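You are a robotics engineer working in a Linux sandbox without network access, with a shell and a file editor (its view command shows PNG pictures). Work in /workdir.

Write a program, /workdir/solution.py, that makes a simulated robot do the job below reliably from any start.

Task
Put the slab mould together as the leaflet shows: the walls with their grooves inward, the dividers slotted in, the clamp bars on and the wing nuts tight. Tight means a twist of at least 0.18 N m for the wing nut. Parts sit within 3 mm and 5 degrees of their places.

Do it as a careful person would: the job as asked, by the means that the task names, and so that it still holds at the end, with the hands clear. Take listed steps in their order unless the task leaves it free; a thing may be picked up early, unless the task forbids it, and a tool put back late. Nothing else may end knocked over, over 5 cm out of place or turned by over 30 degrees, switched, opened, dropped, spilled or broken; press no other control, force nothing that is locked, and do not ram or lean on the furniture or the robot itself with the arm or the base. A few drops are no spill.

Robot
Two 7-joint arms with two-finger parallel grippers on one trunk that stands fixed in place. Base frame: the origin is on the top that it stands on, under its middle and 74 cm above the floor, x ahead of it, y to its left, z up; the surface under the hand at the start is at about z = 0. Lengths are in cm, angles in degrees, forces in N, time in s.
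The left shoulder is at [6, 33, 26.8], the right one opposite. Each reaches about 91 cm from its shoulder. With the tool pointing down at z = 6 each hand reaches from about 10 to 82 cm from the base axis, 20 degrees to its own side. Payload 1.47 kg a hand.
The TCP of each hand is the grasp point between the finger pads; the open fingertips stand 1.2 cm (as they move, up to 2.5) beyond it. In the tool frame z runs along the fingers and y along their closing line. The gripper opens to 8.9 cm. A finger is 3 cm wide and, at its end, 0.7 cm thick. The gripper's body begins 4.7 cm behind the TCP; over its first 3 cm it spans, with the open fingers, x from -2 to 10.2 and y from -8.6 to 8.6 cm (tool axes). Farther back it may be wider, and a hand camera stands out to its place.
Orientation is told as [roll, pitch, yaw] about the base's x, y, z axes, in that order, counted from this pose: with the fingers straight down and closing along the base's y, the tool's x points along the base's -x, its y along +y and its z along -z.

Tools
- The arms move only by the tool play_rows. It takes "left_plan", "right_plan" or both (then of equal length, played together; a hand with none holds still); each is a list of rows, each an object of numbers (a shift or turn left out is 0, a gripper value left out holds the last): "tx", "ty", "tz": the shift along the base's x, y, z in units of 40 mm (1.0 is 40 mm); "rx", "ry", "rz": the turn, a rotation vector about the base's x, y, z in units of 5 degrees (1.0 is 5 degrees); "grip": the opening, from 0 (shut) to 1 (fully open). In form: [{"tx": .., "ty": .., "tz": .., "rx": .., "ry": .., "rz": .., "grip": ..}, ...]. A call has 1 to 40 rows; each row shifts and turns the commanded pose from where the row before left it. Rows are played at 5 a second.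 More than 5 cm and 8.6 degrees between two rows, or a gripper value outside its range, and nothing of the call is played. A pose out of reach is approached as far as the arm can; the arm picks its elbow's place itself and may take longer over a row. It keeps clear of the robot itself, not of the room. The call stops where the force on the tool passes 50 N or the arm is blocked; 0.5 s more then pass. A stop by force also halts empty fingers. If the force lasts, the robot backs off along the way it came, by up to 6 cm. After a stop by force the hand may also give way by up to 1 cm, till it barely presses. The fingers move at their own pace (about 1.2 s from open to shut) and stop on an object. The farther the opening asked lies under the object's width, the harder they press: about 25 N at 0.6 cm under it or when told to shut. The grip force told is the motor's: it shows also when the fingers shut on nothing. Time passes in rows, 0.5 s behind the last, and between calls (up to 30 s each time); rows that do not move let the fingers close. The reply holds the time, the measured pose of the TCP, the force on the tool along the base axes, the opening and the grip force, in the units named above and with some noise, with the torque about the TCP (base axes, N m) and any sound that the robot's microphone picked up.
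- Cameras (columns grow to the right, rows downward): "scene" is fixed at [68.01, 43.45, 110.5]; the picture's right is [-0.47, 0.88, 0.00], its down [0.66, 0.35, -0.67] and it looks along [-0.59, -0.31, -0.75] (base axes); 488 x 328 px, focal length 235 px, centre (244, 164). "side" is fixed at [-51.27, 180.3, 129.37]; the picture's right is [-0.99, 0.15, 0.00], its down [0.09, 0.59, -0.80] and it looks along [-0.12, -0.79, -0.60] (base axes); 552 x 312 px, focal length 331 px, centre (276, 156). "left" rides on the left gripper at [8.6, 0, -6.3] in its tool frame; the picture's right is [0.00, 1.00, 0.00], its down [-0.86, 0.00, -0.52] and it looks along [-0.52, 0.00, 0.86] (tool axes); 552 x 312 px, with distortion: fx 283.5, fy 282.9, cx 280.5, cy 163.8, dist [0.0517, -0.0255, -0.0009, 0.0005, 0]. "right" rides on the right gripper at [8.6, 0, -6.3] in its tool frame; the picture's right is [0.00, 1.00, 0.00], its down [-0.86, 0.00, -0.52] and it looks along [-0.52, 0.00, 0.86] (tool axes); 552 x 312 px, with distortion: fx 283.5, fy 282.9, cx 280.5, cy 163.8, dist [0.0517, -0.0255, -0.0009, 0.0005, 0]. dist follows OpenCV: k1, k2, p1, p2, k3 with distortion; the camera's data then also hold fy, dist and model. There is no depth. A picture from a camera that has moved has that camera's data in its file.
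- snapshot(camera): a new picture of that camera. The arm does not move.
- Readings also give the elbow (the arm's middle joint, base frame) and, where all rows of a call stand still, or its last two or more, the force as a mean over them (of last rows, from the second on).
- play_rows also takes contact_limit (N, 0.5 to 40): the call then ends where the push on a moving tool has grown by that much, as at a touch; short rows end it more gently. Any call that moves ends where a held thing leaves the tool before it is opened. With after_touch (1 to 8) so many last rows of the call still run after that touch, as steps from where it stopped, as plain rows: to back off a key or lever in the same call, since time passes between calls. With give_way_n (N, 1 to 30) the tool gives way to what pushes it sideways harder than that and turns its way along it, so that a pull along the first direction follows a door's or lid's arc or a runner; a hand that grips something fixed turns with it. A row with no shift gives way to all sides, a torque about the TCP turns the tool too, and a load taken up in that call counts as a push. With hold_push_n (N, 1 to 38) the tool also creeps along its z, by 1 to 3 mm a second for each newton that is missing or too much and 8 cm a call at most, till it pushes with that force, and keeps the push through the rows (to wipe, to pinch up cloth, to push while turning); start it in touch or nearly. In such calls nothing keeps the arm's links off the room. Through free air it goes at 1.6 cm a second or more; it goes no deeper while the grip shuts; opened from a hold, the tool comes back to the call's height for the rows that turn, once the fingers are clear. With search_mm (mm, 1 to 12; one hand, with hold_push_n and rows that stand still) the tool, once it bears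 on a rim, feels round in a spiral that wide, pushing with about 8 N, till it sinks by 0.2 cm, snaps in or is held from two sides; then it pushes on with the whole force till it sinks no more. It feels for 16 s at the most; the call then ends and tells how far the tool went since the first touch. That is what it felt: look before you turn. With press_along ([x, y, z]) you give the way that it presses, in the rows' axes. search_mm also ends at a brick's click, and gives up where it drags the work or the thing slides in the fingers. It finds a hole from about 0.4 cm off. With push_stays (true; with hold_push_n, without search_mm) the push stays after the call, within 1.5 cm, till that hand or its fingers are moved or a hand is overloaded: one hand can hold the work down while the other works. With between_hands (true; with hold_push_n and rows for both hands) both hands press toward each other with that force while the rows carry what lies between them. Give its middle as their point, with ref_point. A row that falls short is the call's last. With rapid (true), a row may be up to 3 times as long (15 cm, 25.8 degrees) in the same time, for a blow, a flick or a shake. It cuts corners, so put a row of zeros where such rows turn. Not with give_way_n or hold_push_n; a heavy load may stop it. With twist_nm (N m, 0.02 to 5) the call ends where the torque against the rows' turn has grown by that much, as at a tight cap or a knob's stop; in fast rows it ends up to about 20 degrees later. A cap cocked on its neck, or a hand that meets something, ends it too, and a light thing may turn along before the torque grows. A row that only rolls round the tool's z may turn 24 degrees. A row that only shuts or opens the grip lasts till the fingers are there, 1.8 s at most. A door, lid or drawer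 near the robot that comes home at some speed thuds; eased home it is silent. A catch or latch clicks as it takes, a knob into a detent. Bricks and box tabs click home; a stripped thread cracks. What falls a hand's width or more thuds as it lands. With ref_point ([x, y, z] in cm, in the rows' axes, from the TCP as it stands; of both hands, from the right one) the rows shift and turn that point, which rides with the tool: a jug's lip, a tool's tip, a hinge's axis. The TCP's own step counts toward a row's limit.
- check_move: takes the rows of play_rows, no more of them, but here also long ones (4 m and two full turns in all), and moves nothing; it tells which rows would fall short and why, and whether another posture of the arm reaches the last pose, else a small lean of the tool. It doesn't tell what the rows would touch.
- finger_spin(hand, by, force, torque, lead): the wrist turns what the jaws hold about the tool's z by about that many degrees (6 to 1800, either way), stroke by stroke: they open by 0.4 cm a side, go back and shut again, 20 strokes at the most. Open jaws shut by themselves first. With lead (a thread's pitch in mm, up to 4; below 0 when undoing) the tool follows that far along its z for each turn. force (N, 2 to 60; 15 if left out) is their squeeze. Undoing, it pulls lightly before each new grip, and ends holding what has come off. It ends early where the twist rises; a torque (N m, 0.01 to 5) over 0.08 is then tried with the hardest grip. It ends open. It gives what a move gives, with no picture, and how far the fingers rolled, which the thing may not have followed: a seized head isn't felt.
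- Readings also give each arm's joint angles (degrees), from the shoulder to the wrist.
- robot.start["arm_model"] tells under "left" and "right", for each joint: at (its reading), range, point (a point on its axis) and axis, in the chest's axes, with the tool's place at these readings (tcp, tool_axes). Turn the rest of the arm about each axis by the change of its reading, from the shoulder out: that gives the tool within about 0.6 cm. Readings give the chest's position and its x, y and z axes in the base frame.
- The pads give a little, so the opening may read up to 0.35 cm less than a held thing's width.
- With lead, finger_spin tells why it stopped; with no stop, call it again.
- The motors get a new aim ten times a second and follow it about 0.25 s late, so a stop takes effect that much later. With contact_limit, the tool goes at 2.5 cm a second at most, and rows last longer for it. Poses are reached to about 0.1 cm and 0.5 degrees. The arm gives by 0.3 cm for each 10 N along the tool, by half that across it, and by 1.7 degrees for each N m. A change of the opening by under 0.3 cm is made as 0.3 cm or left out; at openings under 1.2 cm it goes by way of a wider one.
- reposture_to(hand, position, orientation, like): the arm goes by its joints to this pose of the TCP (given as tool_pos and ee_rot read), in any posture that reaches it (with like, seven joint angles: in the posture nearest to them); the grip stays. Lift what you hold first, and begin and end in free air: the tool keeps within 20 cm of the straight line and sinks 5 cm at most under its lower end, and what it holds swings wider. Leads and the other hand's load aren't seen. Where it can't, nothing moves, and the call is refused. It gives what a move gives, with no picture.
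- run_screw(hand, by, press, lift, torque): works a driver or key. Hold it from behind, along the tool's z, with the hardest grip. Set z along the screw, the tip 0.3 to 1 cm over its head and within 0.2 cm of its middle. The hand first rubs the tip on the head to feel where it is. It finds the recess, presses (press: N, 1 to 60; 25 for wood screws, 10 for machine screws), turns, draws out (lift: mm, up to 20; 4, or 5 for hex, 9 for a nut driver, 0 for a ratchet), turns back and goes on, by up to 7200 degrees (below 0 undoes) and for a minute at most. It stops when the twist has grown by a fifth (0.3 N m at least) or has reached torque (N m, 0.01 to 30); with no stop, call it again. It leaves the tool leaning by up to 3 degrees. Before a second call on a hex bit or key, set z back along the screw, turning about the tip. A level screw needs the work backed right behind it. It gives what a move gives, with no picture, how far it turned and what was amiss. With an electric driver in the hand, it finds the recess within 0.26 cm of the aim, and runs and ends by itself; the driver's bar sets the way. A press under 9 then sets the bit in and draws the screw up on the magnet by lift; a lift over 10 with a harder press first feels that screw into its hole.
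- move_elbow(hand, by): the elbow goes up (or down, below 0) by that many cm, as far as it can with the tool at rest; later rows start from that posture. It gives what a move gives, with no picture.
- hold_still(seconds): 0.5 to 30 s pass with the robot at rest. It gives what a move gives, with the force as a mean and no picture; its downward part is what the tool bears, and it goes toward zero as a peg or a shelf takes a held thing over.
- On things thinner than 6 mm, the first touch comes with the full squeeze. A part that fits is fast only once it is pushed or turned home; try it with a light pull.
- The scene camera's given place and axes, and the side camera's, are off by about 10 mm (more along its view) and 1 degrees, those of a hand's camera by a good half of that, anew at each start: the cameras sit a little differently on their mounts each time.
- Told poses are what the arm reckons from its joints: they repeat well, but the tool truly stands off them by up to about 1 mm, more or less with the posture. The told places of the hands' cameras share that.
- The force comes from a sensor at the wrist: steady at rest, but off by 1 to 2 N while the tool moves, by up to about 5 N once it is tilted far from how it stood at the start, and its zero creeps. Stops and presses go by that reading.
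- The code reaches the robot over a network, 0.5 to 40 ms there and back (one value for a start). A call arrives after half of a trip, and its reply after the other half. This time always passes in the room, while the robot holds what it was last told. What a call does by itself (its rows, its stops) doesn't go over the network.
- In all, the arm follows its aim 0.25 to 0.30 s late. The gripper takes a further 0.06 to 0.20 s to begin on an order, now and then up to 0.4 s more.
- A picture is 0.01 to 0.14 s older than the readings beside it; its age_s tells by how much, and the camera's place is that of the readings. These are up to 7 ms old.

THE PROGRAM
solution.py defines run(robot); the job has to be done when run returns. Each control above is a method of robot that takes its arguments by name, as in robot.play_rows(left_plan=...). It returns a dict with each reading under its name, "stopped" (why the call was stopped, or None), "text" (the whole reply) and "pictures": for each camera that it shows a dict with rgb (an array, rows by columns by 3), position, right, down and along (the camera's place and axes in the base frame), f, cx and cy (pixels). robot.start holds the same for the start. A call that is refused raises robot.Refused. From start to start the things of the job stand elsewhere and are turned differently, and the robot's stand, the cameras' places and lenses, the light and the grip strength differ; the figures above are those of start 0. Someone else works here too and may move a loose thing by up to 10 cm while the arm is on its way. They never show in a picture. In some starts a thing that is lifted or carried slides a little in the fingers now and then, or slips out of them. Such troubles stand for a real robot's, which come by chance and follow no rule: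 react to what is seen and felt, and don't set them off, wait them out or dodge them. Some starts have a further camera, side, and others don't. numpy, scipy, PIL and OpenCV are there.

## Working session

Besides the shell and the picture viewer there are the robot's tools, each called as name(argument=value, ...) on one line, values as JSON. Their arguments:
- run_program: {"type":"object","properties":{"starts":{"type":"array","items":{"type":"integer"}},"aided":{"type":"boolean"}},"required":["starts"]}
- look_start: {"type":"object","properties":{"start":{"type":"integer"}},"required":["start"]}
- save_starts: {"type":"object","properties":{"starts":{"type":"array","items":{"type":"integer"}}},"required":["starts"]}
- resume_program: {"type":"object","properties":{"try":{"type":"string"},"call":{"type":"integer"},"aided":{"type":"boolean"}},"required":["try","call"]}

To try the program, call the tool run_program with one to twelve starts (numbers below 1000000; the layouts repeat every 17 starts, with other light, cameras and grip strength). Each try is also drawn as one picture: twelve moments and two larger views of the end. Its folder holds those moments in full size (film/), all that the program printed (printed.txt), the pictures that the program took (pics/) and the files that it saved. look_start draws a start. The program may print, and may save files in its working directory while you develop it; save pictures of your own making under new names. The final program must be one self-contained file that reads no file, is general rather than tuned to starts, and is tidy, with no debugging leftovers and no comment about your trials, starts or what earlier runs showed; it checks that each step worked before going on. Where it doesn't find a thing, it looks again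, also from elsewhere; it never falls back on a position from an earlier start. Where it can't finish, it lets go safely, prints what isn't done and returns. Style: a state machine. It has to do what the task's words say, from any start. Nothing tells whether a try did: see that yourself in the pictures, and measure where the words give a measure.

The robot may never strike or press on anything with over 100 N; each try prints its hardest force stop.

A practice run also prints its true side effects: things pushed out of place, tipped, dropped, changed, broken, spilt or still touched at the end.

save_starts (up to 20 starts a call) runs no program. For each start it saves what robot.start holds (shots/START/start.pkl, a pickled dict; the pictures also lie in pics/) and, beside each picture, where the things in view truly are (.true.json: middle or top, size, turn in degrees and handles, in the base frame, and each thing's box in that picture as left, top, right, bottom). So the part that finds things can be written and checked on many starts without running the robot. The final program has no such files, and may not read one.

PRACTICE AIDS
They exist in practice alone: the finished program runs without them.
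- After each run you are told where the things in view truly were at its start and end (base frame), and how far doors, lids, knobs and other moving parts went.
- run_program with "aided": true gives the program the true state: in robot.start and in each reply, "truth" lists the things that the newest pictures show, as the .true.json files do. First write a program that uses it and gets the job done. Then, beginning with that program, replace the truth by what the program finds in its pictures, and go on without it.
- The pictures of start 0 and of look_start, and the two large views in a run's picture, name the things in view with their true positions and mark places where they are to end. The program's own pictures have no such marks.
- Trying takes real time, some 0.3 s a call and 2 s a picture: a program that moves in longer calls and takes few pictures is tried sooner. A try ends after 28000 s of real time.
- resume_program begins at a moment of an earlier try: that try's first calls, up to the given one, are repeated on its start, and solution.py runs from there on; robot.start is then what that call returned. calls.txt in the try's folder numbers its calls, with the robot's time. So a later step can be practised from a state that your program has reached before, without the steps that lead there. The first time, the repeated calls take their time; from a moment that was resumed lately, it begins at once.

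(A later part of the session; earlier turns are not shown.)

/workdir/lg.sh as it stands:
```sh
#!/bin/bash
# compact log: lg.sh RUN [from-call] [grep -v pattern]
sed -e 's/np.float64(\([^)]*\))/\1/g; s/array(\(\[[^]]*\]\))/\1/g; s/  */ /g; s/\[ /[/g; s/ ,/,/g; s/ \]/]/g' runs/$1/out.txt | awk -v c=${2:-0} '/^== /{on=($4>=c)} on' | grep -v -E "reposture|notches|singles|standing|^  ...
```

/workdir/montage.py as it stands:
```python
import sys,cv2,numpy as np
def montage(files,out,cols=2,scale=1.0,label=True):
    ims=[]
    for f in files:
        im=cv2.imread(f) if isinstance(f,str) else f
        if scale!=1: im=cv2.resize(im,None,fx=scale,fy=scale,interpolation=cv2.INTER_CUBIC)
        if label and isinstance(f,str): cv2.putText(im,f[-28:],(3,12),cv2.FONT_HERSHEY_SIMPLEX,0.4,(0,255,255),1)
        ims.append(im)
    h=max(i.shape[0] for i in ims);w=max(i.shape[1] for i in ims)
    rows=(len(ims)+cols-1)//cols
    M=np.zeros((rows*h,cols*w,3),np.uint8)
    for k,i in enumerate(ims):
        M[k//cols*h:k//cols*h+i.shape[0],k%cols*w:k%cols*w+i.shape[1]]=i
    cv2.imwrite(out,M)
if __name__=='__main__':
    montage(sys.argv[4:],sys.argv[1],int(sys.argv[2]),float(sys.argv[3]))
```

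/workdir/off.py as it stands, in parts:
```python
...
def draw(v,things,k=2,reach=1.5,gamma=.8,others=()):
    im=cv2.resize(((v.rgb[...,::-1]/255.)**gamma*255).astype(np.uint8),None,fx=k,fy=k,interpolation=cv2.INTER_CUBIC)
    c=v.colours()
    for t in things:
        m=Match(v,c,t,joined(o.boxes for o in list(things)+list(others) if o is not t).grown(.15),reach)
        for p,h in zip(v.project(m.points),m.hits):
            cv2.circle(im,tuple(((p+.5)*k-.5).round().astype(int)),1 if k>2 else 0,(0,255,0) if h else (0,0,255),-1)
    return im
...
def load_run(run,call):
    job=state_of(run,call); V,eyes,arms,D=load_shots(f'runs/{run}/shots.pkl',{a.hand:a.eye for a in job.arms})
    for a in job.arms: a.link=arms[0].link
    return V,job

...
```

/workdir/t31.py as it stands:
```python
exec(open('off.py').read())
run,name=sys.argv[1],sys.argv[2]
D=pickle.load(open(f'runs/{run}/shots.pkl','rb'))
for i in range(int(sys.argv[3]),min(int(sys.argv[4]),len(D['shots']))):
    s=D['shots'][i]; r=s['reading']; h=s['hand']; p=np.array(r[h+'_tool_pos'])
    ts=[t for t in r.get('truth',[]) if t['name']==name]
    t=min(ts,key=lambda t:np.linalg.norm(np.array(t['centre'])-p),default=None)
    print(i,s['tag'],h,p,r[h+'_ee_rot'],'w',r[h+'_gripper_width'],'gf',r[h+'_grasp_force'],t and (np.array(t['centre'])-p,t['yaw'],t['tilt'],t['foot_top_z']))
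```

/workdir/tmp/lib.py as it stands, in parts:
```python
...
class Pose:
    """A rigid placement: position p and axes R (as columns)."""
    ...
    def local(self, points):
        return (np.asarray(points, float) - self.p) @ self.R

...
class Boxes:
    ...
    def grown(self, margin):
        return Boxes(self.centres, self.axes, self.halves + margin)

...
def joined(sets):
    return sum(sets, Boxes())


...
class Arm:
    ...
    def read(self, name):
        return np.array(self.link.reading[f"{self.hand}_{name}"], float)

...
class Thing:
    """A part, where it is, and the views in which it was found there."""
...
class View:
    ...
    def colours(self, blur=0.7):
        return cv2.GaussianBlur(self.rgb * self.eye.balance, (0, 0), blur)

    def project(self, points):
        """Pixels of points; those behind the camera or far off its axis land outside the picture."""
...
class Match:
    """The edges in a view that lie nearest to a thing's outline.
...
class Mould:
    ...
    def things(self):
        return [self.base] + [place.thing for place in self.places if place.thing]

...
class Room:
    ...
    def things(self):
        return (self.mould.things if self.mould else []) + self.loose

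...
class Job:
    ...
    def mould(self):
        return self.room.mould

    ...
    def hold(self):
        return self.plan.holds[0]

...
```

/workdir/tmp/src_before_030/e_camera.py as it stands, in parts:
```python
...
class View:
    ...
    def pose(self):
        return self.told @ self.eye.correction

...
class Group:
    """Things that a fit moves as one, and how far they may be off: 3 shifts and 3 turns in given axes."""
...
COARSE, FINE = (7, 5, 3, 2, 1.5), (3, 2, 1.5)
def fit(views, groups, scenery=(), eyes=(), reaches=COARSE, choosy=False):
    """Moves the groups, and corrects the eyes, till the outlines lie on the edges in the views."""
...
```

```bash
cd /workdir; python t31.py 032_start63 "clamp bar" 75 83 | sed 's/  */ /g'; cat > t53.py <<'E'
exec(open('off.py').read())
run,call,shot=sys.argv[1],int(sys.argv[2]),int(sys.argv[3])
V,job=load_run(run,call); v=V[shot]; a=job.hold.arm
l=Thing(a.held.kind,v.tool@a.held.pose); print(l.middle,l.pose.yaw,[ (t['centre'],t['yaw'],t['tilt']) for t in v.truth if t['name']==l.kind.name or 'bar' in t['name']])
ims=[draw(v,[l],k=2)]
doubt=(0.5,0.1,0,0,0,0.3)
for shift in 0.2*np.arange(-4,5):
    g=Group([Thing(l.kind,l.pose@Pose(shift*X))],doubt,Pose(v.tool.p,l.pose.R)); fit([v],[g],[],reaches=COARSE[bool(shift):]); print(round(shift,1),round(g.quality,2),round(g.ends_quality,2),l.pose.local(g.things[0].pose.p))
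    if shift>.7: ims.append(draw(v,g.things,k=2))
montage(ims,'tmp/m1.png',1)
E
python t53.py 032_start63 703 77; sed -n '/^class Match/,$p' src/e_camera.py
```

```text
75 hover right [ 35.73 -46.73 10.69] [2.0, -12.8, -163.5] w 3.68 gf 0.0 (array([-8.63, -2.97, -9.09]), -163.0, 3, [0.8, 2.4])
76 set_level right [ 38.41 -11.23 14.91] [0.3, -11.7, -178.7] w 2.2 gf 28.3 (array([-7.41, -0.27, -2.31]), -178.0, 1, [11.9, 13.2])
77 line_up right [ 38.55 -20.24 12.85] [-0.2, -11.5, -178.6] w 2.2 gf 28.2 (array([-7.45, -0.16, -2.35]), -179.0, 1, [9.9, 11.1])
78 line_up right [ 37.81 -20.36 12.92] [0.0, -11.5, -178.6] w 2.2 gf 27.5 (array([-7.51, -0.24, -2.32]), -178.0, 1, [10.0, 11.2])
79 set_level right [ 37.7 -17.06 14.93] [0.1, -11.6, -178.8] w 2.2 gf 27.5 (array([-7.5 , -0.24, -2.33]), -179.0, 0, [12.0, 13.2])
80 line_up right [ 38.54 -20.21 12.81] [0.0, -11.6, -178.6] w 2.2 gf 28.4 (array([-8.14, -0.19, -2.31]), -179.0, 0, [9.9, 11.1])
81 line_up right [ 38.33 -20.33 12.77] [0.0, -11.6, -178.6] w 2.2 gf 28.1 (array([-8.23, -0.17, -2.37]), -179.0, 0, [9.8, 11.1])
82 set_level right [ 38.1 -11.32 14.84] [0.0, -11.7, -178.7] w 2.2 gf 28.2 (array([-8.2 , -0.18, -2.24]), -179.0, 0, [11.9, 13.2])
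[ 31.052 -20.41   10.415] 1.3597841927145486 [([30.7, -2.5, 7.6], -179.0, 0), ([31.1, -20.4, 10.5], -179.0, 1)]
-0.8 0.53 0.05 [-0.813  0.091 -0.   ]
-0.6 0.55 0.05 [-0.614  0.088 -0.   ]
-0.4 0.76 0.33 [-0.032  0.091  0.   ]
-0.2 0.76 0.33 [-0.032  0.093  0.   ]
0.0 0.76 0.33 [-0.031  0.092  0.   ]
0.2 0.76 0.33 [-0.031  0.092  0.   ]
0.4 0.58 0.14 [ 0.426  0.092 -0.   ]
0.6 0.56 0.14 [ 0.426  0.092 -0.   ]
0.8 0.72 0.71 [ 0.793  0.094 -0.   ]
class Match:
    """The edges in a view that lie nearest to a thing's outline.

    A narrow flank blurs with its edge, so such edges are left out: the more of them, the choosier the match.
    """

    def __init__(self, view, colours, thing, blockers, reach, choosy=False):
        camera = view.pose
        outline = thing.outline(camera.p)
        edges = outline.seen_from(thing.pose.local(camera.p))
        points = thing.pose(edges)
        at = view.project(points)
        along = view.project(thing.pose(edges + 0.05 * outline.along)) - at
        scale = np.linalg.norm(along, axis=1) / 0.05 + 1e-9
        along /= 0.05 * scale[:, None]
        normal = along[:, ::-1] * [-1, 1]
        outward = view.project(thing.pose(edges + 0.05 * outline.outward)) - at
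        normal *= np.sign((normal * outward).sum(1))[:, None]
        foot = view.project(thing.pose(edges - outline.depth[:, None] * outline.normal))
        flank = ((foot - at) * normal).sum(1)
        usable = view.within(at, reach + 3) & ((flank < 0.3) | ((flank > 6) if choosy else (flank > 4) | (scale > 15)))
        usable &= (outline.inset * scale > 2) | (outline.inset > 0.08) & (scale > 12) & (outline.inset * scale > 1.2)
        keep = np.flatnonzero(usable)
        blockers = blockers + view.robot_boxes + thing.boxes.grown(-0.03)
        keep = keep[~blockers.hide(thing.pose(outline.points[keep]), camera.p)]
        self.index, self.points = keep, points[keep]
        self.crosswise = np.abs(outline.along[keep, 0]) < 0.7
        self.offset, self.strength = self._search(colours, at[keep], normal[keep], along[keep],
                                                  outline.tint[keep], reach)
        local, normal = camera.local(self.points), normal[keep]
        pull = np.c_[normal, -(normal * local[:, :2]).sum(1) / local[:, 2]] * view.focal[0] / local[:, 2:]
        self.pull = pull @ camera.R.T

    @staticmethod
    def _search(colours, at, normal, along, tint, reach):
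        """Offset in pixels and strength of the best step across each point."""
        if not len(at):
            return np.zeros(0), np.zeros(0)
        offsets = np.arange(-round(2 * reach) - 2, round(2 * reach) + 3) / 2
        line = at[:, None] + offsets[:, None] * normal[:, None]
        profile = sum(sample(colours, line + side * along[:, None], cv2.INTER_CUBIC) for side in (-1, 0, 1)) / 3
        step = profile[:, :-2] - profile[:, 2:]
        size = np.linalg.norm(step, axis=2) * ((step * tint[:, None]).sum(2) > 0)
        before, peak, after = size[:, :-2], size[:, 1:-1], size[:, 2:]
        offsets = offsets[2:-2]
        merit = peak * ((peak >= before) & (peak > after) & (before > 0) & (after > 0))
        best = np.arange(len(at)), np.argmax(merit * np.exp(-(offsets / reach) ** 2), 1)
        bend = np.minimum(before[best] - 2 * peak[best] + after[best], -1e-6)
        between = np.clip(0.25 * (before[best] - after[best]) / bend, -0.5, 0.5)
        return offsets[best[1]] + between - GLARE, merit[best]

    @property
    def hits(self):
        return (np.abs(self.offset) < 0.8) & (self.strength > 3)

    def rates(self, centre, axes):
        """How the outline's pixels move with a shift (cm) and a turn (degrees) in these axes."""
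        return np.c_[self.pull @ axes, np.radians(np.cross(self.points - centre, self.pull)) @ axes]


class Group:
    """Things that a fit moves as one, and how far they may be off: 3 shifts and 3 turns in given axes."""

    def __init__(self, things, doubt, frame=None):
        self.things, self.doubt = list(things), np.maximum(np.array(doubt, float), 1e-4)
        self.frame = frame or self.things[0].pose
        self.total = np.zeros(6)
        self.seen, self.hits = np.zeros((2, 2))
        self.spread = self.doubt

    def move(self, step):
        motion = self.frame @ Pose(step[:3], spin(step[3:])) @ self.frame.inv()
        for thing in self.things:
            thing.pose = motion @ thing.pose
        self.total += step

    @property
    def quality(self):
        """Share of the outline in sight that was found in its place."""
        return self.hits.sum() / max(self.seen.sum(), 20)

    @property
    def ends_quality(self):
        """The same for the edges that run across, which alone tell the place lengthwise."""
        return (self.hits[1] + 1) / (self.seen[1] + 2)

    @property
    def found(self):
        return self.quality > 0.5 and self.ends_quality > 0.3


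RESTING = (1.0, 1.0, 0.0, 0.0, 0.0, 4.0)
MOUNT_DOUBT = np.array([0.6, 0.6, 1.2, 0.7, 0.7, 0.7])
COARSE, FINE = (7, 5, 3, 2, 1.5), (3, 2, 1.5)


def fit(views, groups, scenery=(), eyes=(), reaches=COARSE, choosy=False):
    """Moves the groups, and corrects the eyes, till the outlines lie on the edges in the views."""
    pictures = [view.colours() for view in views]
    moving = [thing for group in groups for thing in group.things]
    everything = moving + [thing for thing in scenery if thing not in moving]
    doubt = np.concatenate([group.doubt for group in groups] + [MOUNT_DOUBT] * len(eyes))
    for reach in reaches:
        tables, offsets, weights = [], [], []
        for place, group in enumerate(groups):
            group.seen, group.hits = np.zeros((2, 2))
            for thing in (thing for thing in group.things if thing.kind.outlines):
                blockers = joined(other.boxes for other in everything if other is not thing).grown(0.15)
                for view, colours in zip(views, pictures):
                    match = Match(view, colours, thing, blockers, reach, choosy)
                    table = np.zeros((len(match.points), len(doubt)))
                    table[:, 6 * place:6 * place + 6] = match.rates(group.frame.p, group.frame.R)
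                    if view.eye in eyes:
                        first = 6 * (len(groups) + eyes.index(view.eye))
                        table[:, first:first + 6] = -match.rates(view.pose.p, view.pose.R)
                    tables.append(table)
                    offsets.append(match.offset)
                    weights.append(np.clip((match.strength - 2) / 8, 0, 1) / 0.5 ** 2)
                    group.seen += np.bincount(match.crosswise, minlength=2)
                    group.hits += np.bincount(match.crosswise, match.hits, 2)
        table, offset, weight = np.vstack(tables), np.concatenate(offsets), np.concatenate(weights)
        total = np.concatenate([group.total for group in groups] + [eye.error for eye in eyes])
        step = np.zeros(len(doubt))
        for scale in np.geomspace(reach, reach / 5, 5):
            trust = weight / (1 + ((offset - table @ step) / scale) ** 2)
            normal = table.T @ (table * trust[:, None]) + np.diag(doubt ** -2)
            step = np.linalg.solve(normal, table.T @ (trust * offset) - total / doubt ** 2)
        spread = np.sqrt(np.diag(np.linalg.inv(normal))).reshape(-1, 6)
        for group, own, own_spread in zip(groups, step.reshape(-1, 6), spread):
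            group.move(own)
            group.spread = own_spread
        for eye, own in zip(eyes, step.reshape(-1, 6)[len(groups):]):
            eye.error = eye.error + own
```

View /workdir/tmp/m1.png

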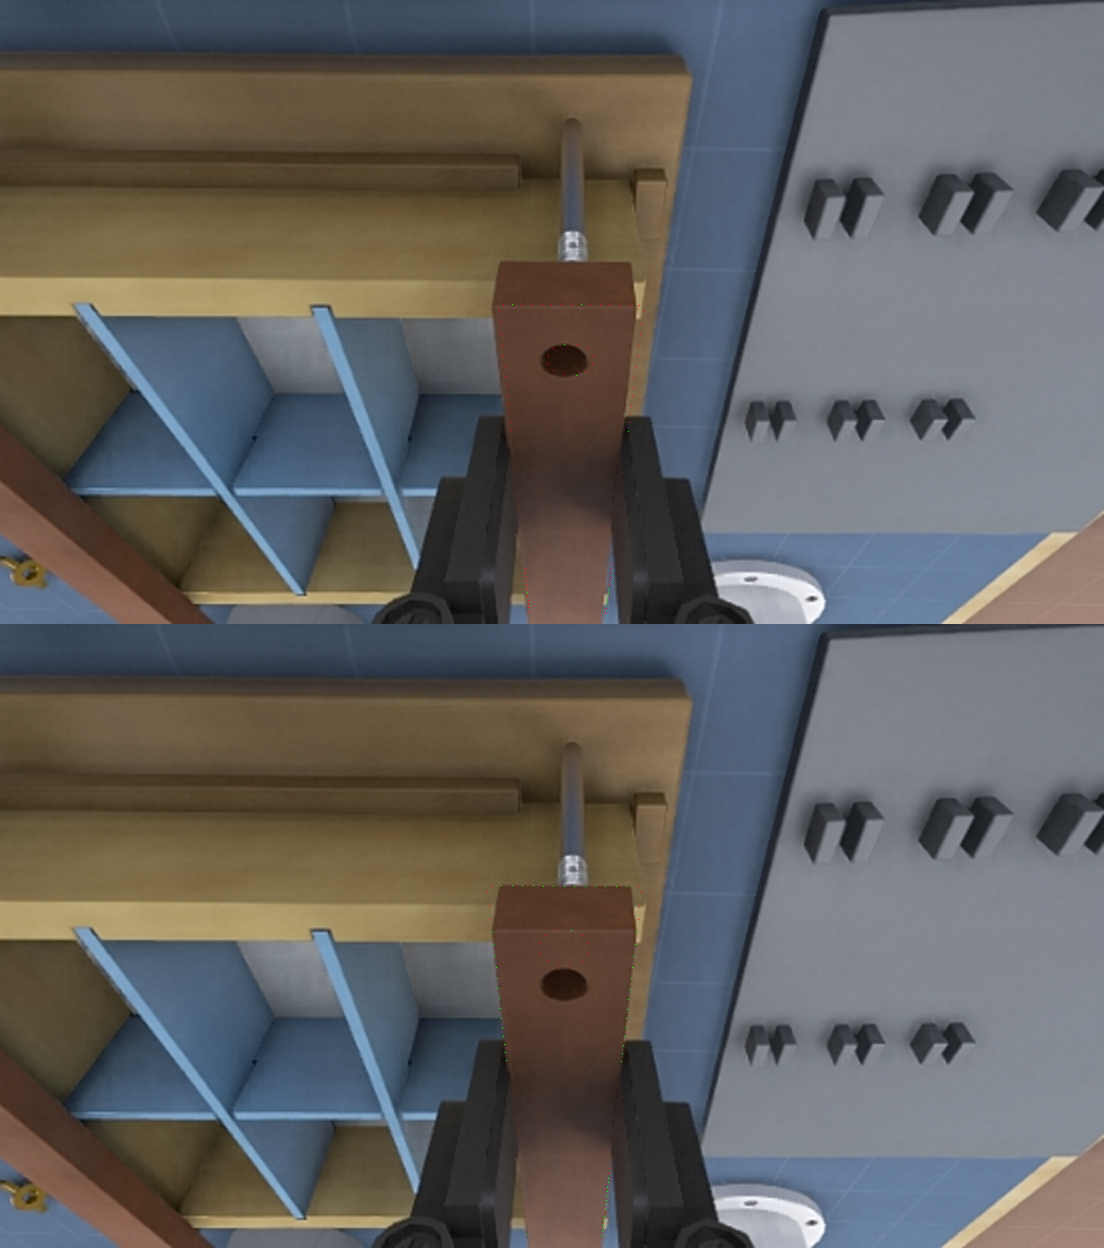

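```bash
cd /workdir; for s in 55 56 62 63; do echo "#### $s"; W=150 ./lg.sh 032_start$s 100 "turned|regrip|nut\? |wall \[|divider \[|line up|way " | awk '/did not go in/{f=1} {a[NR]=$0} f&&/== let_go/{e=NR; exit} END{for(i=1;i<=e;i++) if(a[i]~/== set_level/ && !s) s=i; for(i=s;i<=e;i++) print a[i]}' | grep -v -E "^== (regroup|check|choose|hover|reach|pick)|press long|relocated|down |gripped" | tail -42 | awk '/peck/{printf "%s", $0; next} {print}' | cut -c1-140; done
```

```text
#### 55
 peck [0 0 0] [-0.027 -0.013 1.062] -0.04 at -0.18 [-0.037 -0.013 0.622]
 peck [0. 0.06 0.] [0.03 0.058 1.097] 0.06 at -0.06 [-0.01 0.059 0.737]
 peck [0. -0.06 0.] [0.009 -0.042 1.089] 0.06 at -0.19 [-0.061 -0.002 0.609]
 peck [0.07 0. 0.] [0.09 -0.002 1.077] 0.06 at 0.06 [0.072 0.018 0.864]
 peck [-0.07 0. 0.] [-0.072 0.013 1.049] 0.06 at -0.17 [-0.062 -0.007 0.629]
 peck [0. 0. 0.4] [-0.017 -0.002 1.112] 0.46 at 0.06 [-0.067 0.024 0.861]
 peck [0. 0. -0.4] [0.02 0.027 1.147] -0.34 at -0.07 [-0. 0.017 0.727]
 peck [0.06 0.1 0.] [0.071 0.118 1.124] 0.06 at -0.05 [-0.009 0.131 0.754]
 peck [-0.06 -0.1 0.] [-0.078 -0.092 1.164] 0.06 at 0.14 [-0.117 -0.057 0.941]
 peck [-0.12 0.05 0.] [-0.098 0.038 1.124] 0.06 at -0.31 [-0.137 0.047 0.492]
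 pressed [0. 0.] 0.48 [[0.101, -0.3, 0.], [-0., 0.03, -0.01]]
 pressed [0.09 0.] 0.37 [[0.001, -0.4, 0.3], [-0., 0.12, -0.02]]
 pressed [-0.09 0.] 0.45 [[3.599, 0.211, 0.8], [0.03, 0., 0.01]]
 pressed [0.17 0.] 0.62 [[-2.698, -0.708, -0.6], [-0.02, 0.08, -0.07]]
 pressed [-0.17 0.] 0.71 [[3.7, 0.111, 0.6], [0.04, -0.01, 0.]]
 pressed [0. 0.09] 0.68 [[0.301, -0.299, -0.9], [0., 0., 0.]]
 pressed [0. -0.09] 0.6 [[0.4, 0.001, -1.2], [-0.01, -0.04, 0.02]]
 TROUBLE the long wall did not go in
== set_level call 367 real 1020 clock 631.9 shot 46
 mould q 0.98 n 469 [0.097 -0.096 0.037 -0.033 -0.009 -0.03] [0.01 0.003 0.004 0.052 0.035 0.029]
 rest True [0. 5. 2.6] 0.271 ([0., 0., 0.9], [-0.2, -0.01, 0.])
 anew ([0.028, 0.059, -0.009], [-0.202, -0.198, -0.206])
== line_up call 377 real 1040 clock 646.9 shot 47
 refit q 0.89 0.73 [68. 13.] [-0.112 -0.071 -0.] [-0.112 -0.066 -0. -0. -0. -0.171] [0.005 0.005 0. 0. 0. 0.052]
 mould q 0.77 n 93 [-0.025 0.095 -0.013 -0.019 -0.001 0.012] [0.103 0.02 0.068 0.067 0.07 0.074]
 refit q 0.89 0.73 [67. 13.] [0.005 0.003 -0.] [0.006 0.003 -0. -0. -0. -0.021] [0.005 0.005 0. 0. 0. 0.05]
 mould q 1.00 n 68 [0.003 0.005 0.001 -0.012 -0.002 -0.018] [0.099 0.02 0.067 0.068 0.07 0.074]
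== seat call 405 real 1087 clock 676.5 shot 49
 peck [0 0 0] [-0.025 0.01 1.136] 0.01 at -0.55 [-0.025 0. 0.246]
 pressed [0. 0.] 0.03 [[-0.4, -0.101, -0.1], [-0., 0.08, 0.03]]
== let_go call 414 real 1105 clock 689.1 shot 49
#### 56
 refit q 0.96 0.95 [81. 20.] [-0.033 -0.081 -0.] [-0.033 -0.085 -0. -0. -0. 0.137] [0.004 0.005 0. 0. 0. 0.044]
 mould q 0.79 n 96 [-0.042 0.018 -0.01 -0.007 0.001 -0.001] [0.104 0.017 0.068 0.067 0.07 0.063]
 refit q 0.66 0.27 [81. 20.] [-0.003 0.001 -0.] [-0.003 -0.003 -0. -0. -0. 0.12] [0.006 0.007 0. 0. 0. 0.059]
 mould q 0.83 n 99 [-0.048 0.007 -0.001 -0.016 0.001 0.028] [0.083 0.014 0.055 0.066 0.07 0.057]
== seat call 204 real 719 clock 404.7 shot 41
 peck [0 0 0] [-0.025 -0.019 1.084] -0.03 at -0.13 [-0.035 0.001 0.674]
 peck [0. 0.06 0.] [-0.024 0.051 1.114] -0.03 at -0.14 [-0.016 0.043 0.657]
 peck [0. -0.06 0.] [-0.016 -0.04 1.044] -0.03 at -0.08 [0.005 -0.011 0.724]
 peck [0.07 0. 0.] [0.055 -0.001 1.104] -0.03 at -0.2 [0.025 0.03 0.604]
 peck [-0.07 0. 0.] [-0.075 -0.009 1.084] -0.03 at -0.04 [-0.076 0.034 0.757]
 peck [0. 0. 0.4] [-0.025 -0.018 1.074] 0.37 at -0.1 [-0.034 0.012 0.704]
 peck [0. 0. -0.4] [0.013 0.027 1.116] -0.33 at -0.18 [0.014 0.047 0.616]
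 peck [0.06 0.1 0.] [0.027 0.103 1.134] 0.07 at -0.13 [0.058 0.072 0.671]
 peck [-0.06 -0.1 0.] [-0.067 -0.116 1.134] 0.07 at 0.22 [-0.096 -0.074 1.024]
 peck [-0.12 0.05 0.] [-0.104 0.045 1.114] 0.07 at 0.0 [-0.142 0.082 0.801]
 peck [0.12 -0.05 0.] [0.104 -0.059 1.164] 0.07 at -0.2 [0.103 -0.031 0.597]
 TROUBLE the long wall did not go in
== set_level call 270 real 846 clock 491.4 shot 41
 mould q 1.00 n 489 [0.078 -0.03 0.021 0.07 -0.119 -0.022] [0.008 0.003 0.004 0.048 0.032 0.027]
 rest True [-0. 5. 2.6] 0.332 ([-0.4, 0.1, 1.2], [-0.07, 0., -0.03])
 anew ([0.047, 0.082, 0.031], [0.1, 0.001, -0.063])
== line_up call 280 real 868 clock 506.9 shot 42
 refit q 0.99 0.95 [80. 20.] [0.019 -0.103 0.] [0.019 -0.106 0. -0. -0. 0.107] [0.003 0.005 0. 0. 0. 0.047]
 mould q 0.84 n 99 [-0.098 0.022 -0.029 -0.007 0.003 0.016] [0.095 0.016 0.062 0.067 0.07 0.058]
 refit q 0.98 0.95 [80. 20.] [-0.039 0.002 0.] [-0.039 0.001 0. -0. 0. 0.005] [0.004 0.006 0. 0. 0. 0.048]
 mould q 0.81 n 100 [0.045 -0.001 0.001 0.003 -0.002 -0.024] [0.084 0.015 0.055 0.066 0.07 0.059]
== seat call 293 real 890 clock 519.9 shot 44
 peck [0 0 0] [-0.002 0. 1.148] -0.02 at -0.4 [-0.013 0.02 0.4]
 pressed [0. 0.] 0.01 [[0.393, -0.506, 0.5], [0.041, 0.079, 0.02]]
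== let_go call 297 real 901 clock 527.2 shot 44
#### 62
 peck [0. 0.06 0.] [-0.042 0.073 1.111] -0.01 at -0.16 [-0.015 0.014 0.639]
 peck [0. -0.06 0.] [0.004 -0.038 1.168] -0.01 at -0.16 [-0.017 -0.047 0.638]
 peck [0.07 0. 0.] [0.075 0.02 1.088] -0.01 at -0.24 [0.055 0.001 0.558]
 peck [-0.07 0. 0.] [-0.086 -0.006 1.078] -0.01 at -0.16 [-0.125 -0.025 0.641]
 peck [0. 0. 0.4] [-0.035 -0.012 1.101] 0.49 at -0.17 [-0.035 -0.002 0.631]
 peck [0. 0. -0.4] [0.002 -0.007 1.103] -0.41 at -0.13 [-0.036 0.033 0.666]
 peck [0.06 0.1 0.] [0.077 0.097 1.098] 0.09 at -0.27 [0.047 0.097 0.528]
 peck [-0.06 -0.1 0.] [-0.059 -0.101 1.028] 0.09 at -0.19 [-0.056 -0.071 0.611]
 peck [-0.12 0.05 0.] [-0.115 0.057 1.086] -0.01 at -0.19 [-0.134 0.067 0.609]
 peck [0.12 -0.05 0.] [0.13 -0.079 1.153] -0.01 at -0.34 [0.1 -0.043 0.463]
 pressed [0. 0.] 0.48 [[0.41, 0.39, -0.8], [0.003, 0.11, 0.03]]
 pressed [0.09 0.] 0.32 [[0.405, 0.19, -1.2], [-0.048, 0.081, 0.]]
 pressed [-0.09 0.] 0.43 [[0.41, 0.39, -0.9], [-0.107, 0.113, 0.01]]
 pressed [0.17 0.] 0.17 [[0.325, 0.992, -0.4], [-0.071, -0.028, -0.]]
 pressed [-0.17 0.] 0.38 [[0.295, -0.208, -0.], [0.01, -0.01, -0.02]]
 pressed [0. 0.09] 0.42 [[0.408, 0.29, -1.3], [-0.058, 0.092, -0.01]]
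 pressed [0. -0.09] 0.37 [[-0.228, 2.807, -1.5], [0.053, 0.119, 0.1]]
 TROUBLE the long wall did not go in
== set_level call 315 real 958 clock 544.9 shot 41
 mould q 1.00 n 550 [-0.198 0.03 -0.027 0.104 -0.161 -0.043] [0.006 0.003 0.004 0.048 0.025 0.021]
 rest True [-0. 5. 2.6] -0.006 ([0.2, -0.4, 1.3], [-0.17, 0.08, -0.03])
 anew ([0.002, 0.013, 0.003], [0.4, 0.011, -0.247])
== line_up call 325 real 988 clock 560.8 shot 42
 refit q 0.96 0.97 [75. 28.] [-0.028 -0.05 -0.] [-0.028 -0.033 -0. -0. -0. -0.242] [0.003 0.005 0. 0. 0. 0.053]
 mould q 0.88 n 64 [-0.326 -0.014 0.063 0.019 -0.009 0.02] [0.924 0.017 0.042 0.068 0.069 0.085]
 refit q 0.97 0.97 [75. 28.] [0.053 0.007 -0.] [0.053 0.007 -0. -0. -0. -0.008] [0.003 0.005 0. 0. 0. 0.053]
 mould q 1.00 n 74 [0.269 -0.017 0.078 0.018 -0.011 -0.011] [0.012 0.012 0.031 0.068 0.069 0.061]
== seat call 335 real 1004 clock 570.4 shot 44
 peck [0 0 0] [0.013 -0.001 1.065] 0.02 at -0.43 [0.003 -0. 0.375]
 pressed [0. 0.] -0.1 [[0.607, 0.285, -0.5], [-0.016, 0.14, -0.01]]
== let_go call 339 real 1016 clock 577.5 shot 44
#### 63
 mould q 0.58 n 95 [0.14 0.051 -0.053 -0.014 0.005 0.092] [0.975 0.016 0.058 0.068 0.07 0.083]
 refit q 0.94 0.70 [88. 18.] [0.011 -0.013 0.] [0.011 -0.013 0. 0. 0. 0.019] [0.004 0.005 0. 0. 0. 0.041]
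 mould q 0.98 n 48 [-0. -0.015 -0.001 -0. 0. -0.051] [0.18 0.023 0.079 0.07 0.07 0.062]
== seat call 212 real 740 clock 409.2 shot 41
 peck [0 0 0] [-0.018 -0.019 1.086] -0.01 at -0.11 [-0.018 -0.009 0.686]
 peck [0. 0.06 0.] [0.014 0.07 1.096] -0.01 at -0.15 [0.005 0.04 0.654]
 peck [0. -0.06 0.] [-0.001 -0.097 1.129] -0.01 at -0.14 [0.008 -0.117 0.659]
 peck [0.07 0. 0.] [0.044 -0.001 1.094] -0.01 at -0.2 [0.054 -0.001 0.604]
 peck [-0.07 0. 0.] [-0.051 -0.028 1.122] -0.01 at -0.08 [-0.079 0.002 0.719]
 peck [0. 0. 0.4] [-0.029 0.002 1.139] 0.39 at -0.19 [0.02 -0.028 0.609]
 peck [0. 0. -0.4] [0.02 -0.021 1.089] -0.41 at -0.25 [0.021 -0.008 0.549]
 peck [0.06 0.1 0.] [0.075 0.088 1.136] -0.01 at -0.33 [0.076 0.128 0.466]
 pressed [0. 0.] 0.45 [[0.885, -0.622, -0.7], [0.02, 0.019, 0.02]]
 pressed [0.09 0.] 0.34 [[0.182, -0.705, -0.2], [-0.002, -0.06, -0.05]]
 pressed [-0.09 0.] 0.58 [[0.202, 0.095, 0.3], [0.013, 0.1, 0.01]]
 pressed [0.17 0.] 0.23 [[0.28, -0.807, -0.7], [-0., 0., -0.01]]
 pressed [-0.17 0.] 0.49 [[0.09, -0.402, 0.], [-0.011, -0.03, -0.05]]
 pressed [0. 0.09] 0.44 [[-0.848, -1.879, -0.2], [-0.091, -0.058, -0.17]]
 pressed [0. -0.09] 0.33 [[0.9, -0.023, -0.5], [-0.031, -0.039, 0.01]]
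 TROUBLE the long wall did not go in
== set_level call 281 real 878 clock 501.1 shot 41
 mould q 0.99 n 489 [-0.112 -0.052 -0.018 0.045 -0.127 -0.039] [0.009 0.003 0.005 0.05 0.031 0.027]
 rest True [-0. 5. 2.6] -0.076 ([-0.3, -0.4, 0.9], [-0.17, 0.01, -0.02])
 anew ([0.052, -0.07, -0.031], [-0.204, 0.196, -0.066])
== line_up call 291 real 901 clock 516.9 shot 42
 refit q 0.99 0.90 [90. 18.] [-0.017 -0.024 -0.] [-0.017 -0.028 -0. -0. -0. 0.132] [0.004 0.005 0. 0. 0. 0.039]
 mould q 1.00 n 48 [-0.017 0.05 -0. -0. -0. 0.061] [0.991 0.023 0.08 0.07 0.07 0.086]
 refit q 1.00 0.95 [90. 18.] [-0.014 -0.006 -0.] [-0.014 -0.007 -0. -0. -0. 0.013] [0.004 0.005 0. 0. 0. 0.038]
 mould q 1.00 n 48 [-0.002 0.003 -0. -0. 0. -0.056] [0.18 0.023 0.079 0.07 0.07 0.062]
== seat call 313 real 942 clock 540.5 shot 44
 peck [0 0 0] [-0.007 -0.01 1.102] 0.04 at -0.48 [0.003 -0.02 0.322]
 pressed [0. 0.] -0.02 [[-0.2, 0.005, -0.2], [0.022, 0.089, 0.]]
== let_go call 318 real 957 clock 548.9 shot 44
```

```bash
cd /workdir; for s in 62 63; do W=150 ./lg.sh 032_start$s 170 "turned|regrip|nut\? |wall \[|divider \[|line up|way " | head -30 | grep -B12 -m1 "== seat" ; done; cat > t54.py <<'E'
exec(open('off.py').read())
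ims=[]
for a in sys.argv[1:]:
    run,call,shot=a.split(':'); run='032_start'+run if len(run)<4 else run
    V,job=load_run(run,int(call)); v=V[int(shot)]; arm=job.hold.arm; l=Thing(arm.held.kind,v.tool@arm.held.pose)
    im=cv2.resize(((v.rgb[...,::-1]/255.)**.8*255).astype(np.uint8),None,fx=2,fy=2,interpolation=cv2.INTER_CUBIC)
    for t in job.mould.things:
        m=Match(v,v.colours(),t,joined(o.boxes for o in job.room.things+[l] if o is not t).grown(.15),1.5,True)
        for p,h in zip(v.project(m.points),m.hits): cv2.circle(im,tuple(((p+.5)*2-.5).round().astype(int)),2,(0,255,0) if h else (0,0,255),-1)
    ims.append(im); print(job.mould.base.pose.p,[t['centre'] for t in v.truth if 'base' in t['name']])
montage(ims,'tmp/m1.png',1)
E
```

```text
== reach_down call 176 real 656 clock 361.0 shot 38
 down False ([-0.056, 0.013, -0.015], [-0.003, -0.049, -0.02])
== pick_up call 178 real 659 clock 365.3 shot 38
 gripped 1.21 1.2 ([-0.066, -0.027, -0.035], [-0.103, -0.049, -0.02])
== set_level call 182 real 668 clock 370.3 shot 38
 mould q 0.99 n 558 [-0.064 -0.014 -0.025 0.125 -0.162 0.014] [0.006 0.003 0.004 0.048 0.026 0.02]
 rest True [-0. 5. 2.6] -0.014 ([-0.2, -0.4, -0.3], [0.08, -0.02, 0.01])
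== line_up call 190 real 698 clock 387.5 shot 39
 refit q 0.95 0.97 [74. 28.] [0.043 -0.032 -0.] [0.043 -0.016 -0. -0. -0. -0.225] [0.003 0.005 0. 0. 0. 0.052]
 mould q 0.66 n 90 [0.207 0.015 0.08 0.024 -0.009 0.057] [0.045 0.013 0.032 0.068 0.069 0.064]
 refit q 0.96 0.97 [67. 28.] [-0.042 0.013 -0.] [-0.042 0.015 -0. -0. -0. -0.023] [0.003 0.008 0. 0. 0. 0.084]
 mould q 0.78 n 79 [-0.008 0.003 0.079 0.012 -0.008 0.04] [0.179 0.013 0.032 0.068 0.069 0.066]
== seat call 205 real 728 clock 402.9 shot 41
== reach_down call 179 real 671 clock 363.1 shot 38
 down False ([0.017, 0.018, 0.01], [0.086, -0.138, 0.14])
== pick_up call 181 real 675 clock 367.5 shot 38
 gripped 1.2 1.2 ([0.017, 0.018, 0.02], [0.086, -0.137, 0.04])
== set_level call 185 real 682 clock 372.5 shot 38
 mould q 1.00 n 489 [0.01 -0.024 -0.01 0.035 -0.105 0.03] [0.008 0.003 0.005 0.049 0.031 0.027]
 rest True [0. 5. 2.6] 0.031 ([0., 0., -0.8], [0.01, 0., 0.01])
== line_up call 193 real 708 clock 389.3 shot 39
 refit q 0.99 0.95 [88. 18.] [-0.02 -0.025 0.] [-0.02 -0.022 0. 0. 0. -0.085] [0.004 0.005 0. 0. 0. 0.04]
 mould q 0.58 n 95 [0.14 0.051 -0.053 -0.014 0.005 0.092] [0.975 0.016 0.058 0.068 0.07 0.083]
 refit q 0.94 0.70 [88. 18.] [0.011 -0.013 0.] [0.011 -0.013 0. 0. 0. 0.019] [0.004 0.005 0. 0. 0. 0.041]
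 mould q 0.98 n 48 [-0. -0.015 -0.001 -0. 0. -0.051] [0.18 0.023 0.079 0.07 0.07 0.062]
== seat call 212 real 740 clock 409.2 shot 41
```

```bash
cd /workdir; python t54.py 62:190:39 63:193:39
```

```text
[ 32.72  -21.972  -0.081] [[32.8, -21.9, 4.7]]
[ 30.877 -11.481  -0.078] [[30.9, -11.6, 4.7]]
```

View /workdir/tmp/m1.png

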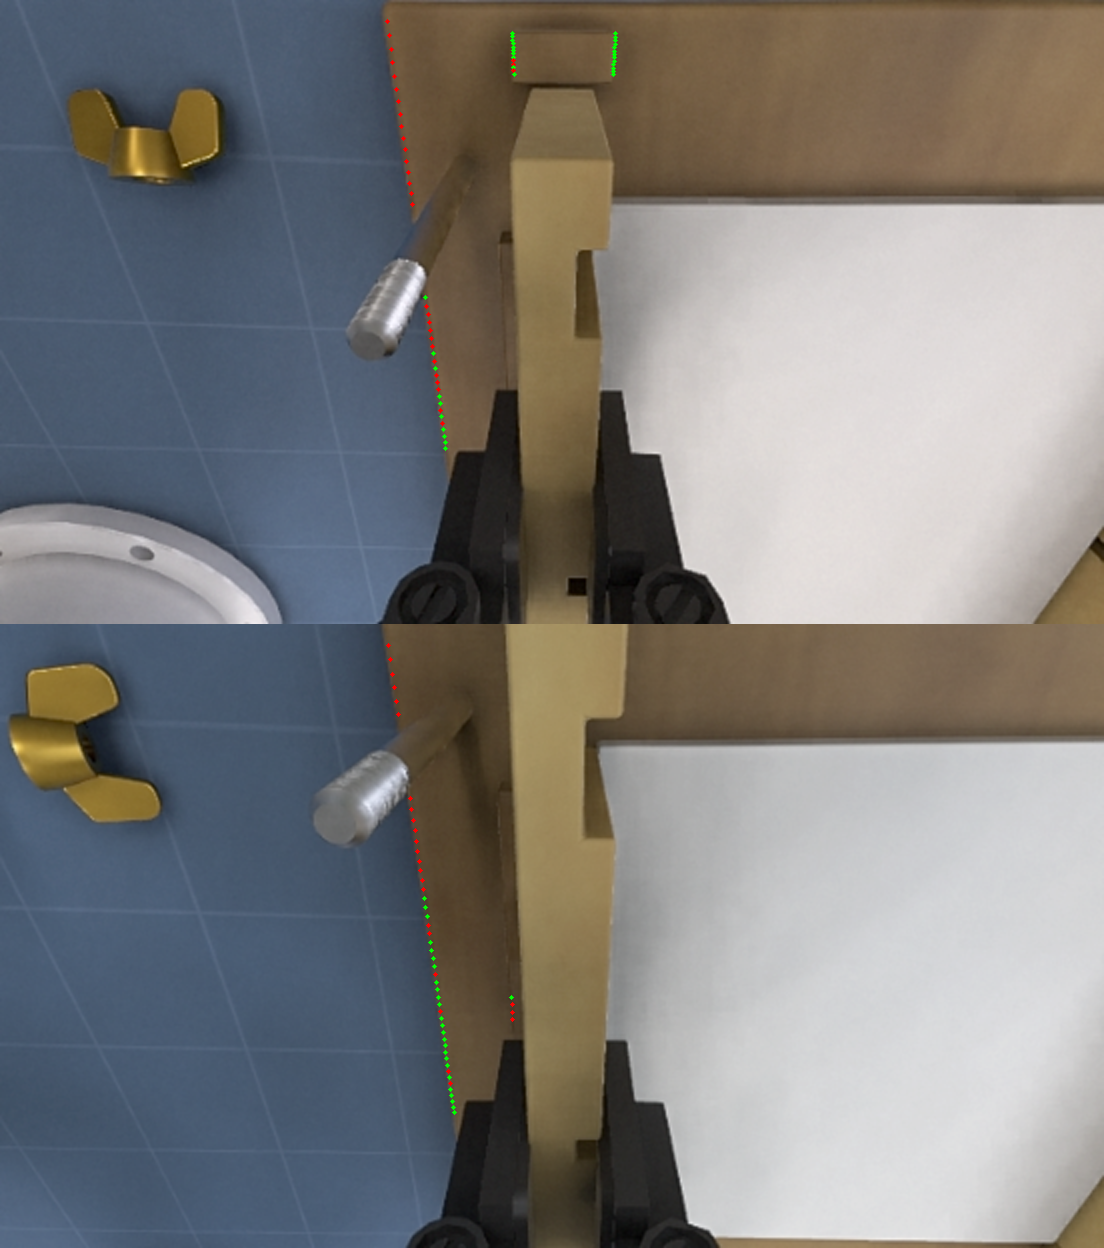

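```bash
cd /workdir; for a in "53 1270 1420" "61 735 1070" "62 1250 1515"; do set -- $a; echo "#### $1"; W=130 ./lg.sh 032_start$1 $2 "turned|regrip|nut\? |wall \[|divider \[|line up|way |mould q" | awk -v e=$3 '/^== /{if($4>e) exit} {print}' | grep -v -E "^== (regroup|check|choose|hover|reach|pick)|relocated|down " | awk '/peck/{n++; p=$0; next} /^ ?at /{z=z" "$2; if($2<-0.25) z=z"("p")"; next} {if(z) print "  pecks:"z; z=""; print}'; done; for r in runs/029* runs/032*; do ./lg.sh ${r#runs/} | awk '/plan /{nut=($2=="wing")} nut&&/^ ?rest /{r=$0; sub(/.*\] /,"",r); split($0,a,"] "); split(a[2],b," "); ex=b[1]} nut&&/== seat/{n=0; on=1} on&&/peck/{n++; p=$0} on&&/== (run_down|regroup)/{printf "%s/%d%s ", ex, n, ($2=="regroup"?"X":""); on=0} END{print ""}'; done
```

```text
#### 53
== hand_over call 1270 real 3523 clock 2399.8 shot 124
 refit nut q 0.81 1 ([-0.043, 0.027, -0.118], [0.378, -0.844, 0.611])
 reach (0, 0) ([-0.061, 0.017, 0.107], [-0.133, -0.029, -0.255])
 taken 0.4 ([-0.5, 1.3, 3.], [-0.12, -0.1, 0.17])
== set_level call 1290 real 3582 clock 2442.6 shot 126
 rest True [-9. 8. 8.2] 0.052 ([0.2, 0.6, 0.7], [-0.13, 0.04, 0.])
== line_up call 1300 real 3619 clock 2467.0 shot 127
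== seat call 1317 real 3646 clock 2484.3 shot 129
  pecks: -0.12 0.19 0.2 0.23 0.13 -0.38( peck [0.11 -0.07 0.] [0.092 -0.07 1.454] 0.01)
 pressed [0. 0.] 0.22 [[-0.489, 0.348, 0.7], [-0.085, -0.136, 0.02]]
 pressed [0.09 0.] 0.27 [[-0.512, 0.488, 0.8], [-0.103, -0.111, 0.]]
 pressed [-0.09 0.] 0.23 [[-0.128, 0.337, 0.6], [-0.08, -0.078, 0.01]]
 pressed [0.17 0.] 0.27 [[-4.65, 0.368, 0.3], [-0.072, 0.088, 0.]]
 pressed [-0.17 0.] 0.24 [[2.87, 1.27, 0.9], [-0.095, -0.202, 0.]]
 pressed [0. 0.09] 0.27 [[-0.36, 0.011, 0.5], [-0.108, -0.083, -0.01]]
 pressed [0. -0.09] 0.22 [[-0.559, 0.767, 0.8], [-0.072, -0.084, -0.01]]
 TROUBLE the wing nut did not go in
== set_level call 1377 real 3802 clock 2557.2 shot 129
 rest True [-9. 8. 8.2] 0.185 ([0.2, 0.4, 0.8], [-0.11, 0.01, 0.])
 anew ([0.031, -0.001, -0.018], [-0.324, -0.235, -0.001])
== line_up call 1387 real 3827 clock 2572.1 shot 130
== seat call 1408 real 3857 clock 2594.1 shot 132
  pecks: -0.54( peck [0. 0. 0.] [0.022 -0.021 1.467] 0.05)
 pressed [0. 0.] 0.05 [[-0.312, 0.594, 0.7], [-0.13, -0.079, 0.]]
 press wing nut [-0.009 0. 4.57] 0.142 [-0.1 0.6 1.4]
#### 61
== hand_over call 737 real 1942 clock 1254.7 shot 83
 refit nut q 0.87 1 ([0.03, 0.039, 0.022], [0.625, -0.032, -0.604])
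 reach (0, 0) ([-0.086, 0.073, -0.008], [0.153, 0.018, -0.04])
 taken 0.36 ([1.3, -2., 0.9], [-0.13, -0.14, -0.09])
== set_level call 766 real 2023 clock 1313.0 shot 85
 rest True [9. -8. 8.2] 0.134 ([0.6, -0.2, 0.], [0.01, 0.1, 0.01])
== line_up call 775 real 2051 clock 1329.2 shot 86
== seat call 787 real 2069 clock 1340.5 shot 88
  pecks: -0.01 0.28 -0.02 -0.14 -0.13 0.4 0.29 0.31 0.31 0.33 0.31 0.3 0.09 -0.34( peck [-0. -0.26 0.] [-0.002 -0.257 1.509] 0.05)
 pressed [0. 0.] 0.26 [[-0.538, -0.401, -0.1], [0.04, -0.076, 0.01]]
 pressed [0.09 0.] 0.26 [[-0.806, -0.266, 0.2], [-0.005, -0.076, 0.01]]
 pressed [-0.09 0.] 0.29 [[-0.314, -0.401, -0.5], [0.022, -0.09, 0.01]]
 pressed [0.17 0.] 0.27 [[-3.045, -1.153, -0.1], [0., 0., 0.01]]
 pressed [-0.17 0.] 0.27 [[1.874, -1.392, 0.1], [-0.018, -0.148, 0.02]]
 pressed [0. 0.09] 0.31 [[-0.452, -1.34, -0.4], [0.08, -0.085, 0.01]]
 pressed [0. -0.09] 0.26 [[-0.18, -0.357, -0.2], [0.036, -0.04, 0.01]]
 TROUBLE the wing nut did not go in
== set_level call 907 real 2382 clock 1477.7 shot 88
 rest True [9. -8. 8.2] 0.066 ([0.2, 0.1, 0.], [-0.02, 0.05, 0.02])
 anew ([0.048, 0.089, -0.016], [0.094, -0.401, 0.1])
== line_up call 917 real 2404 clock 1492.2 shot 89
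== seat call 940 real 2438 clock 1515.6 shot 91
  pecks: 0.11 0.15 0.21 0.22 0.23 0.24 0.22 0.22 0.22 0.22 0.2 0.23 0.06 0.21 0.21
 TROUBLE the wing nut did not go in
== search_near call 1055 real 2658 clock 1654.3 shot 91
 find wing nut [35.84 7.48 2.] [([35.775, 7.461, 1.999], [-0.029, 0.014, 0.999])]
 plan wing nut [35.775 7.461 1.999] [('left', [0., 0., 3.787], [0., 0., -1.], 0.1, [9., -11., 8.2], 120)] [] None
 refit nut q 0.75 1 ([0.031, -0.003, -0.], [0., 0., 0.081])
#### 62
== hand_over call 1250 real 3346 clock 2277.9 shot 115
 refit nut q 0.78 1 ([-0.036, -0.002, -0.014], [0.322, -1.293, 0.733])
 reach (0, 0) ([-0.038, 0.462, -0.268], [0.121, -0.114, 0.33])
 reach (0, 0.2) ([0.021, 0.075, -0.059], [0.315, 0.048, -0.033])
 taken 0.39 ([0.6, 1.5, 0.9], [0.02, -0.05, 0.04])
== set_level call 1276 real 3417 clock 2329.4 shot 117
 rest True [9. 8. 8.2] 0.33 ([0.2, -0.6, -0.4], [0.06, 0.06, 0.03])
 anew ([0.026, 0.006, -0.021], [-0.097, -0.103, -0.])
== line_up call 1288 real 3461 clock 2355.6 shot 118
== seat call 1305 real 3486 clock 2372.2 shot 120
  pecks: -0.02 0.01 0.03 0.03 0.0 -0.14 -0.19 0.03 0.04 0.31 0.32 0.32 0.28 0.28 0.3 0.18 -0.34( peck [0.26 -0. 0.] [0.23 0.007 1.553] 0.04)
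 pressed [0. 0.] 0.26 [[-2.44, -1.539, 0.5], [-0.005, 0.21, 0.03]]
 pressed [0.09 0.] 0.3 [[-0.205, -0.195, -0.5], [0.033, 0.099, 0.02]]
 pressed [-0.09 0.] 0.29 [[0.197, -0.105, -0.6], [0.002, 0.07, 0.02]]
 pressed [0.17 0.] 0.28 [[-4.276, 1.009, 0.8], [0.105, 0.207, 0.02]]
 pressed [-0.17 0.] 0.26 [[2.489, -0.463, -0.9], [0.068, -0.092, 0.03]]
 pressed [0. 0.09] 0.26 [[0.392, -0.31, -0.4], [0.013, 0.1, 0.03]]
 pressed [0. -0.09] 0.27 [[-0.097, 0.103, -0.9], [0.082, 0.088, 0.02]]
 TROUBLE the wing nut did not go in
== set_level call 1398 real 3735 clock 2483.7 shot 120
 rest True [9. 8. 8.2] 0.254 ([0.6, -0.5, -0.6], [0.04, 0.11, 0.02])
 anew ([-0.021, -0.039, -0.055], [0.005, -0.2, 0.])
== line_up call 1408 real 3761 clock 2498.1 shot 121
== seat call 1424 real 3784 clock 2514.0 shot 123
  pecks: 0.01 0.06 0.05 0.03 0.02 -0.03 -0.07 0.03 0.02 0.03 -0.0 -0.1 0.02 -0.05 0.02
 TROUBLE the wing nut did not go in
== search_near call 1502 real 3944 clock 2619.3 shot 123
 find wing nut [35.95 -2.69 2.] [([35.794, -2.531, 1.939], [-0.026, 0.03, 0.999])]
 plan wing nut [35.794 -2.531 1.939] [('right', [0., 0., 3.787], [0., 0., -1.], 0.8, [9., 11., 8.2], 270)] [] None
 refit nut q 0.67 1 ([-0.025, 0.064, -0.001], [-0., 0., 0.501])



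-0.261/6 








-0.164/1 -0.114/1 -0.053/1 0.019/1 
0.061/1 0.344/4 -0.002/4 0.052/6X 0.185/1 
0.258/1 0.079/17 0.34/7 0.328/6 
-0.011/1 0.088/11 0.067/3 0.015/2 
0.194/1 0.026/1 0.167/1 0.033/1 
0.033/3 0.049/4 0.315/16 0.073/4 
0.134/14X 0.066/15X 0.114/1 0.018/5 0.285/6 0.338/4 
0.063/1 0.061/5 0.33/17X 0.254/15X 0.115/1 


0.167/1 0.311/1 0.255/6 -0.017/6 
0.137/5 0.13/1 0.043/4 
```

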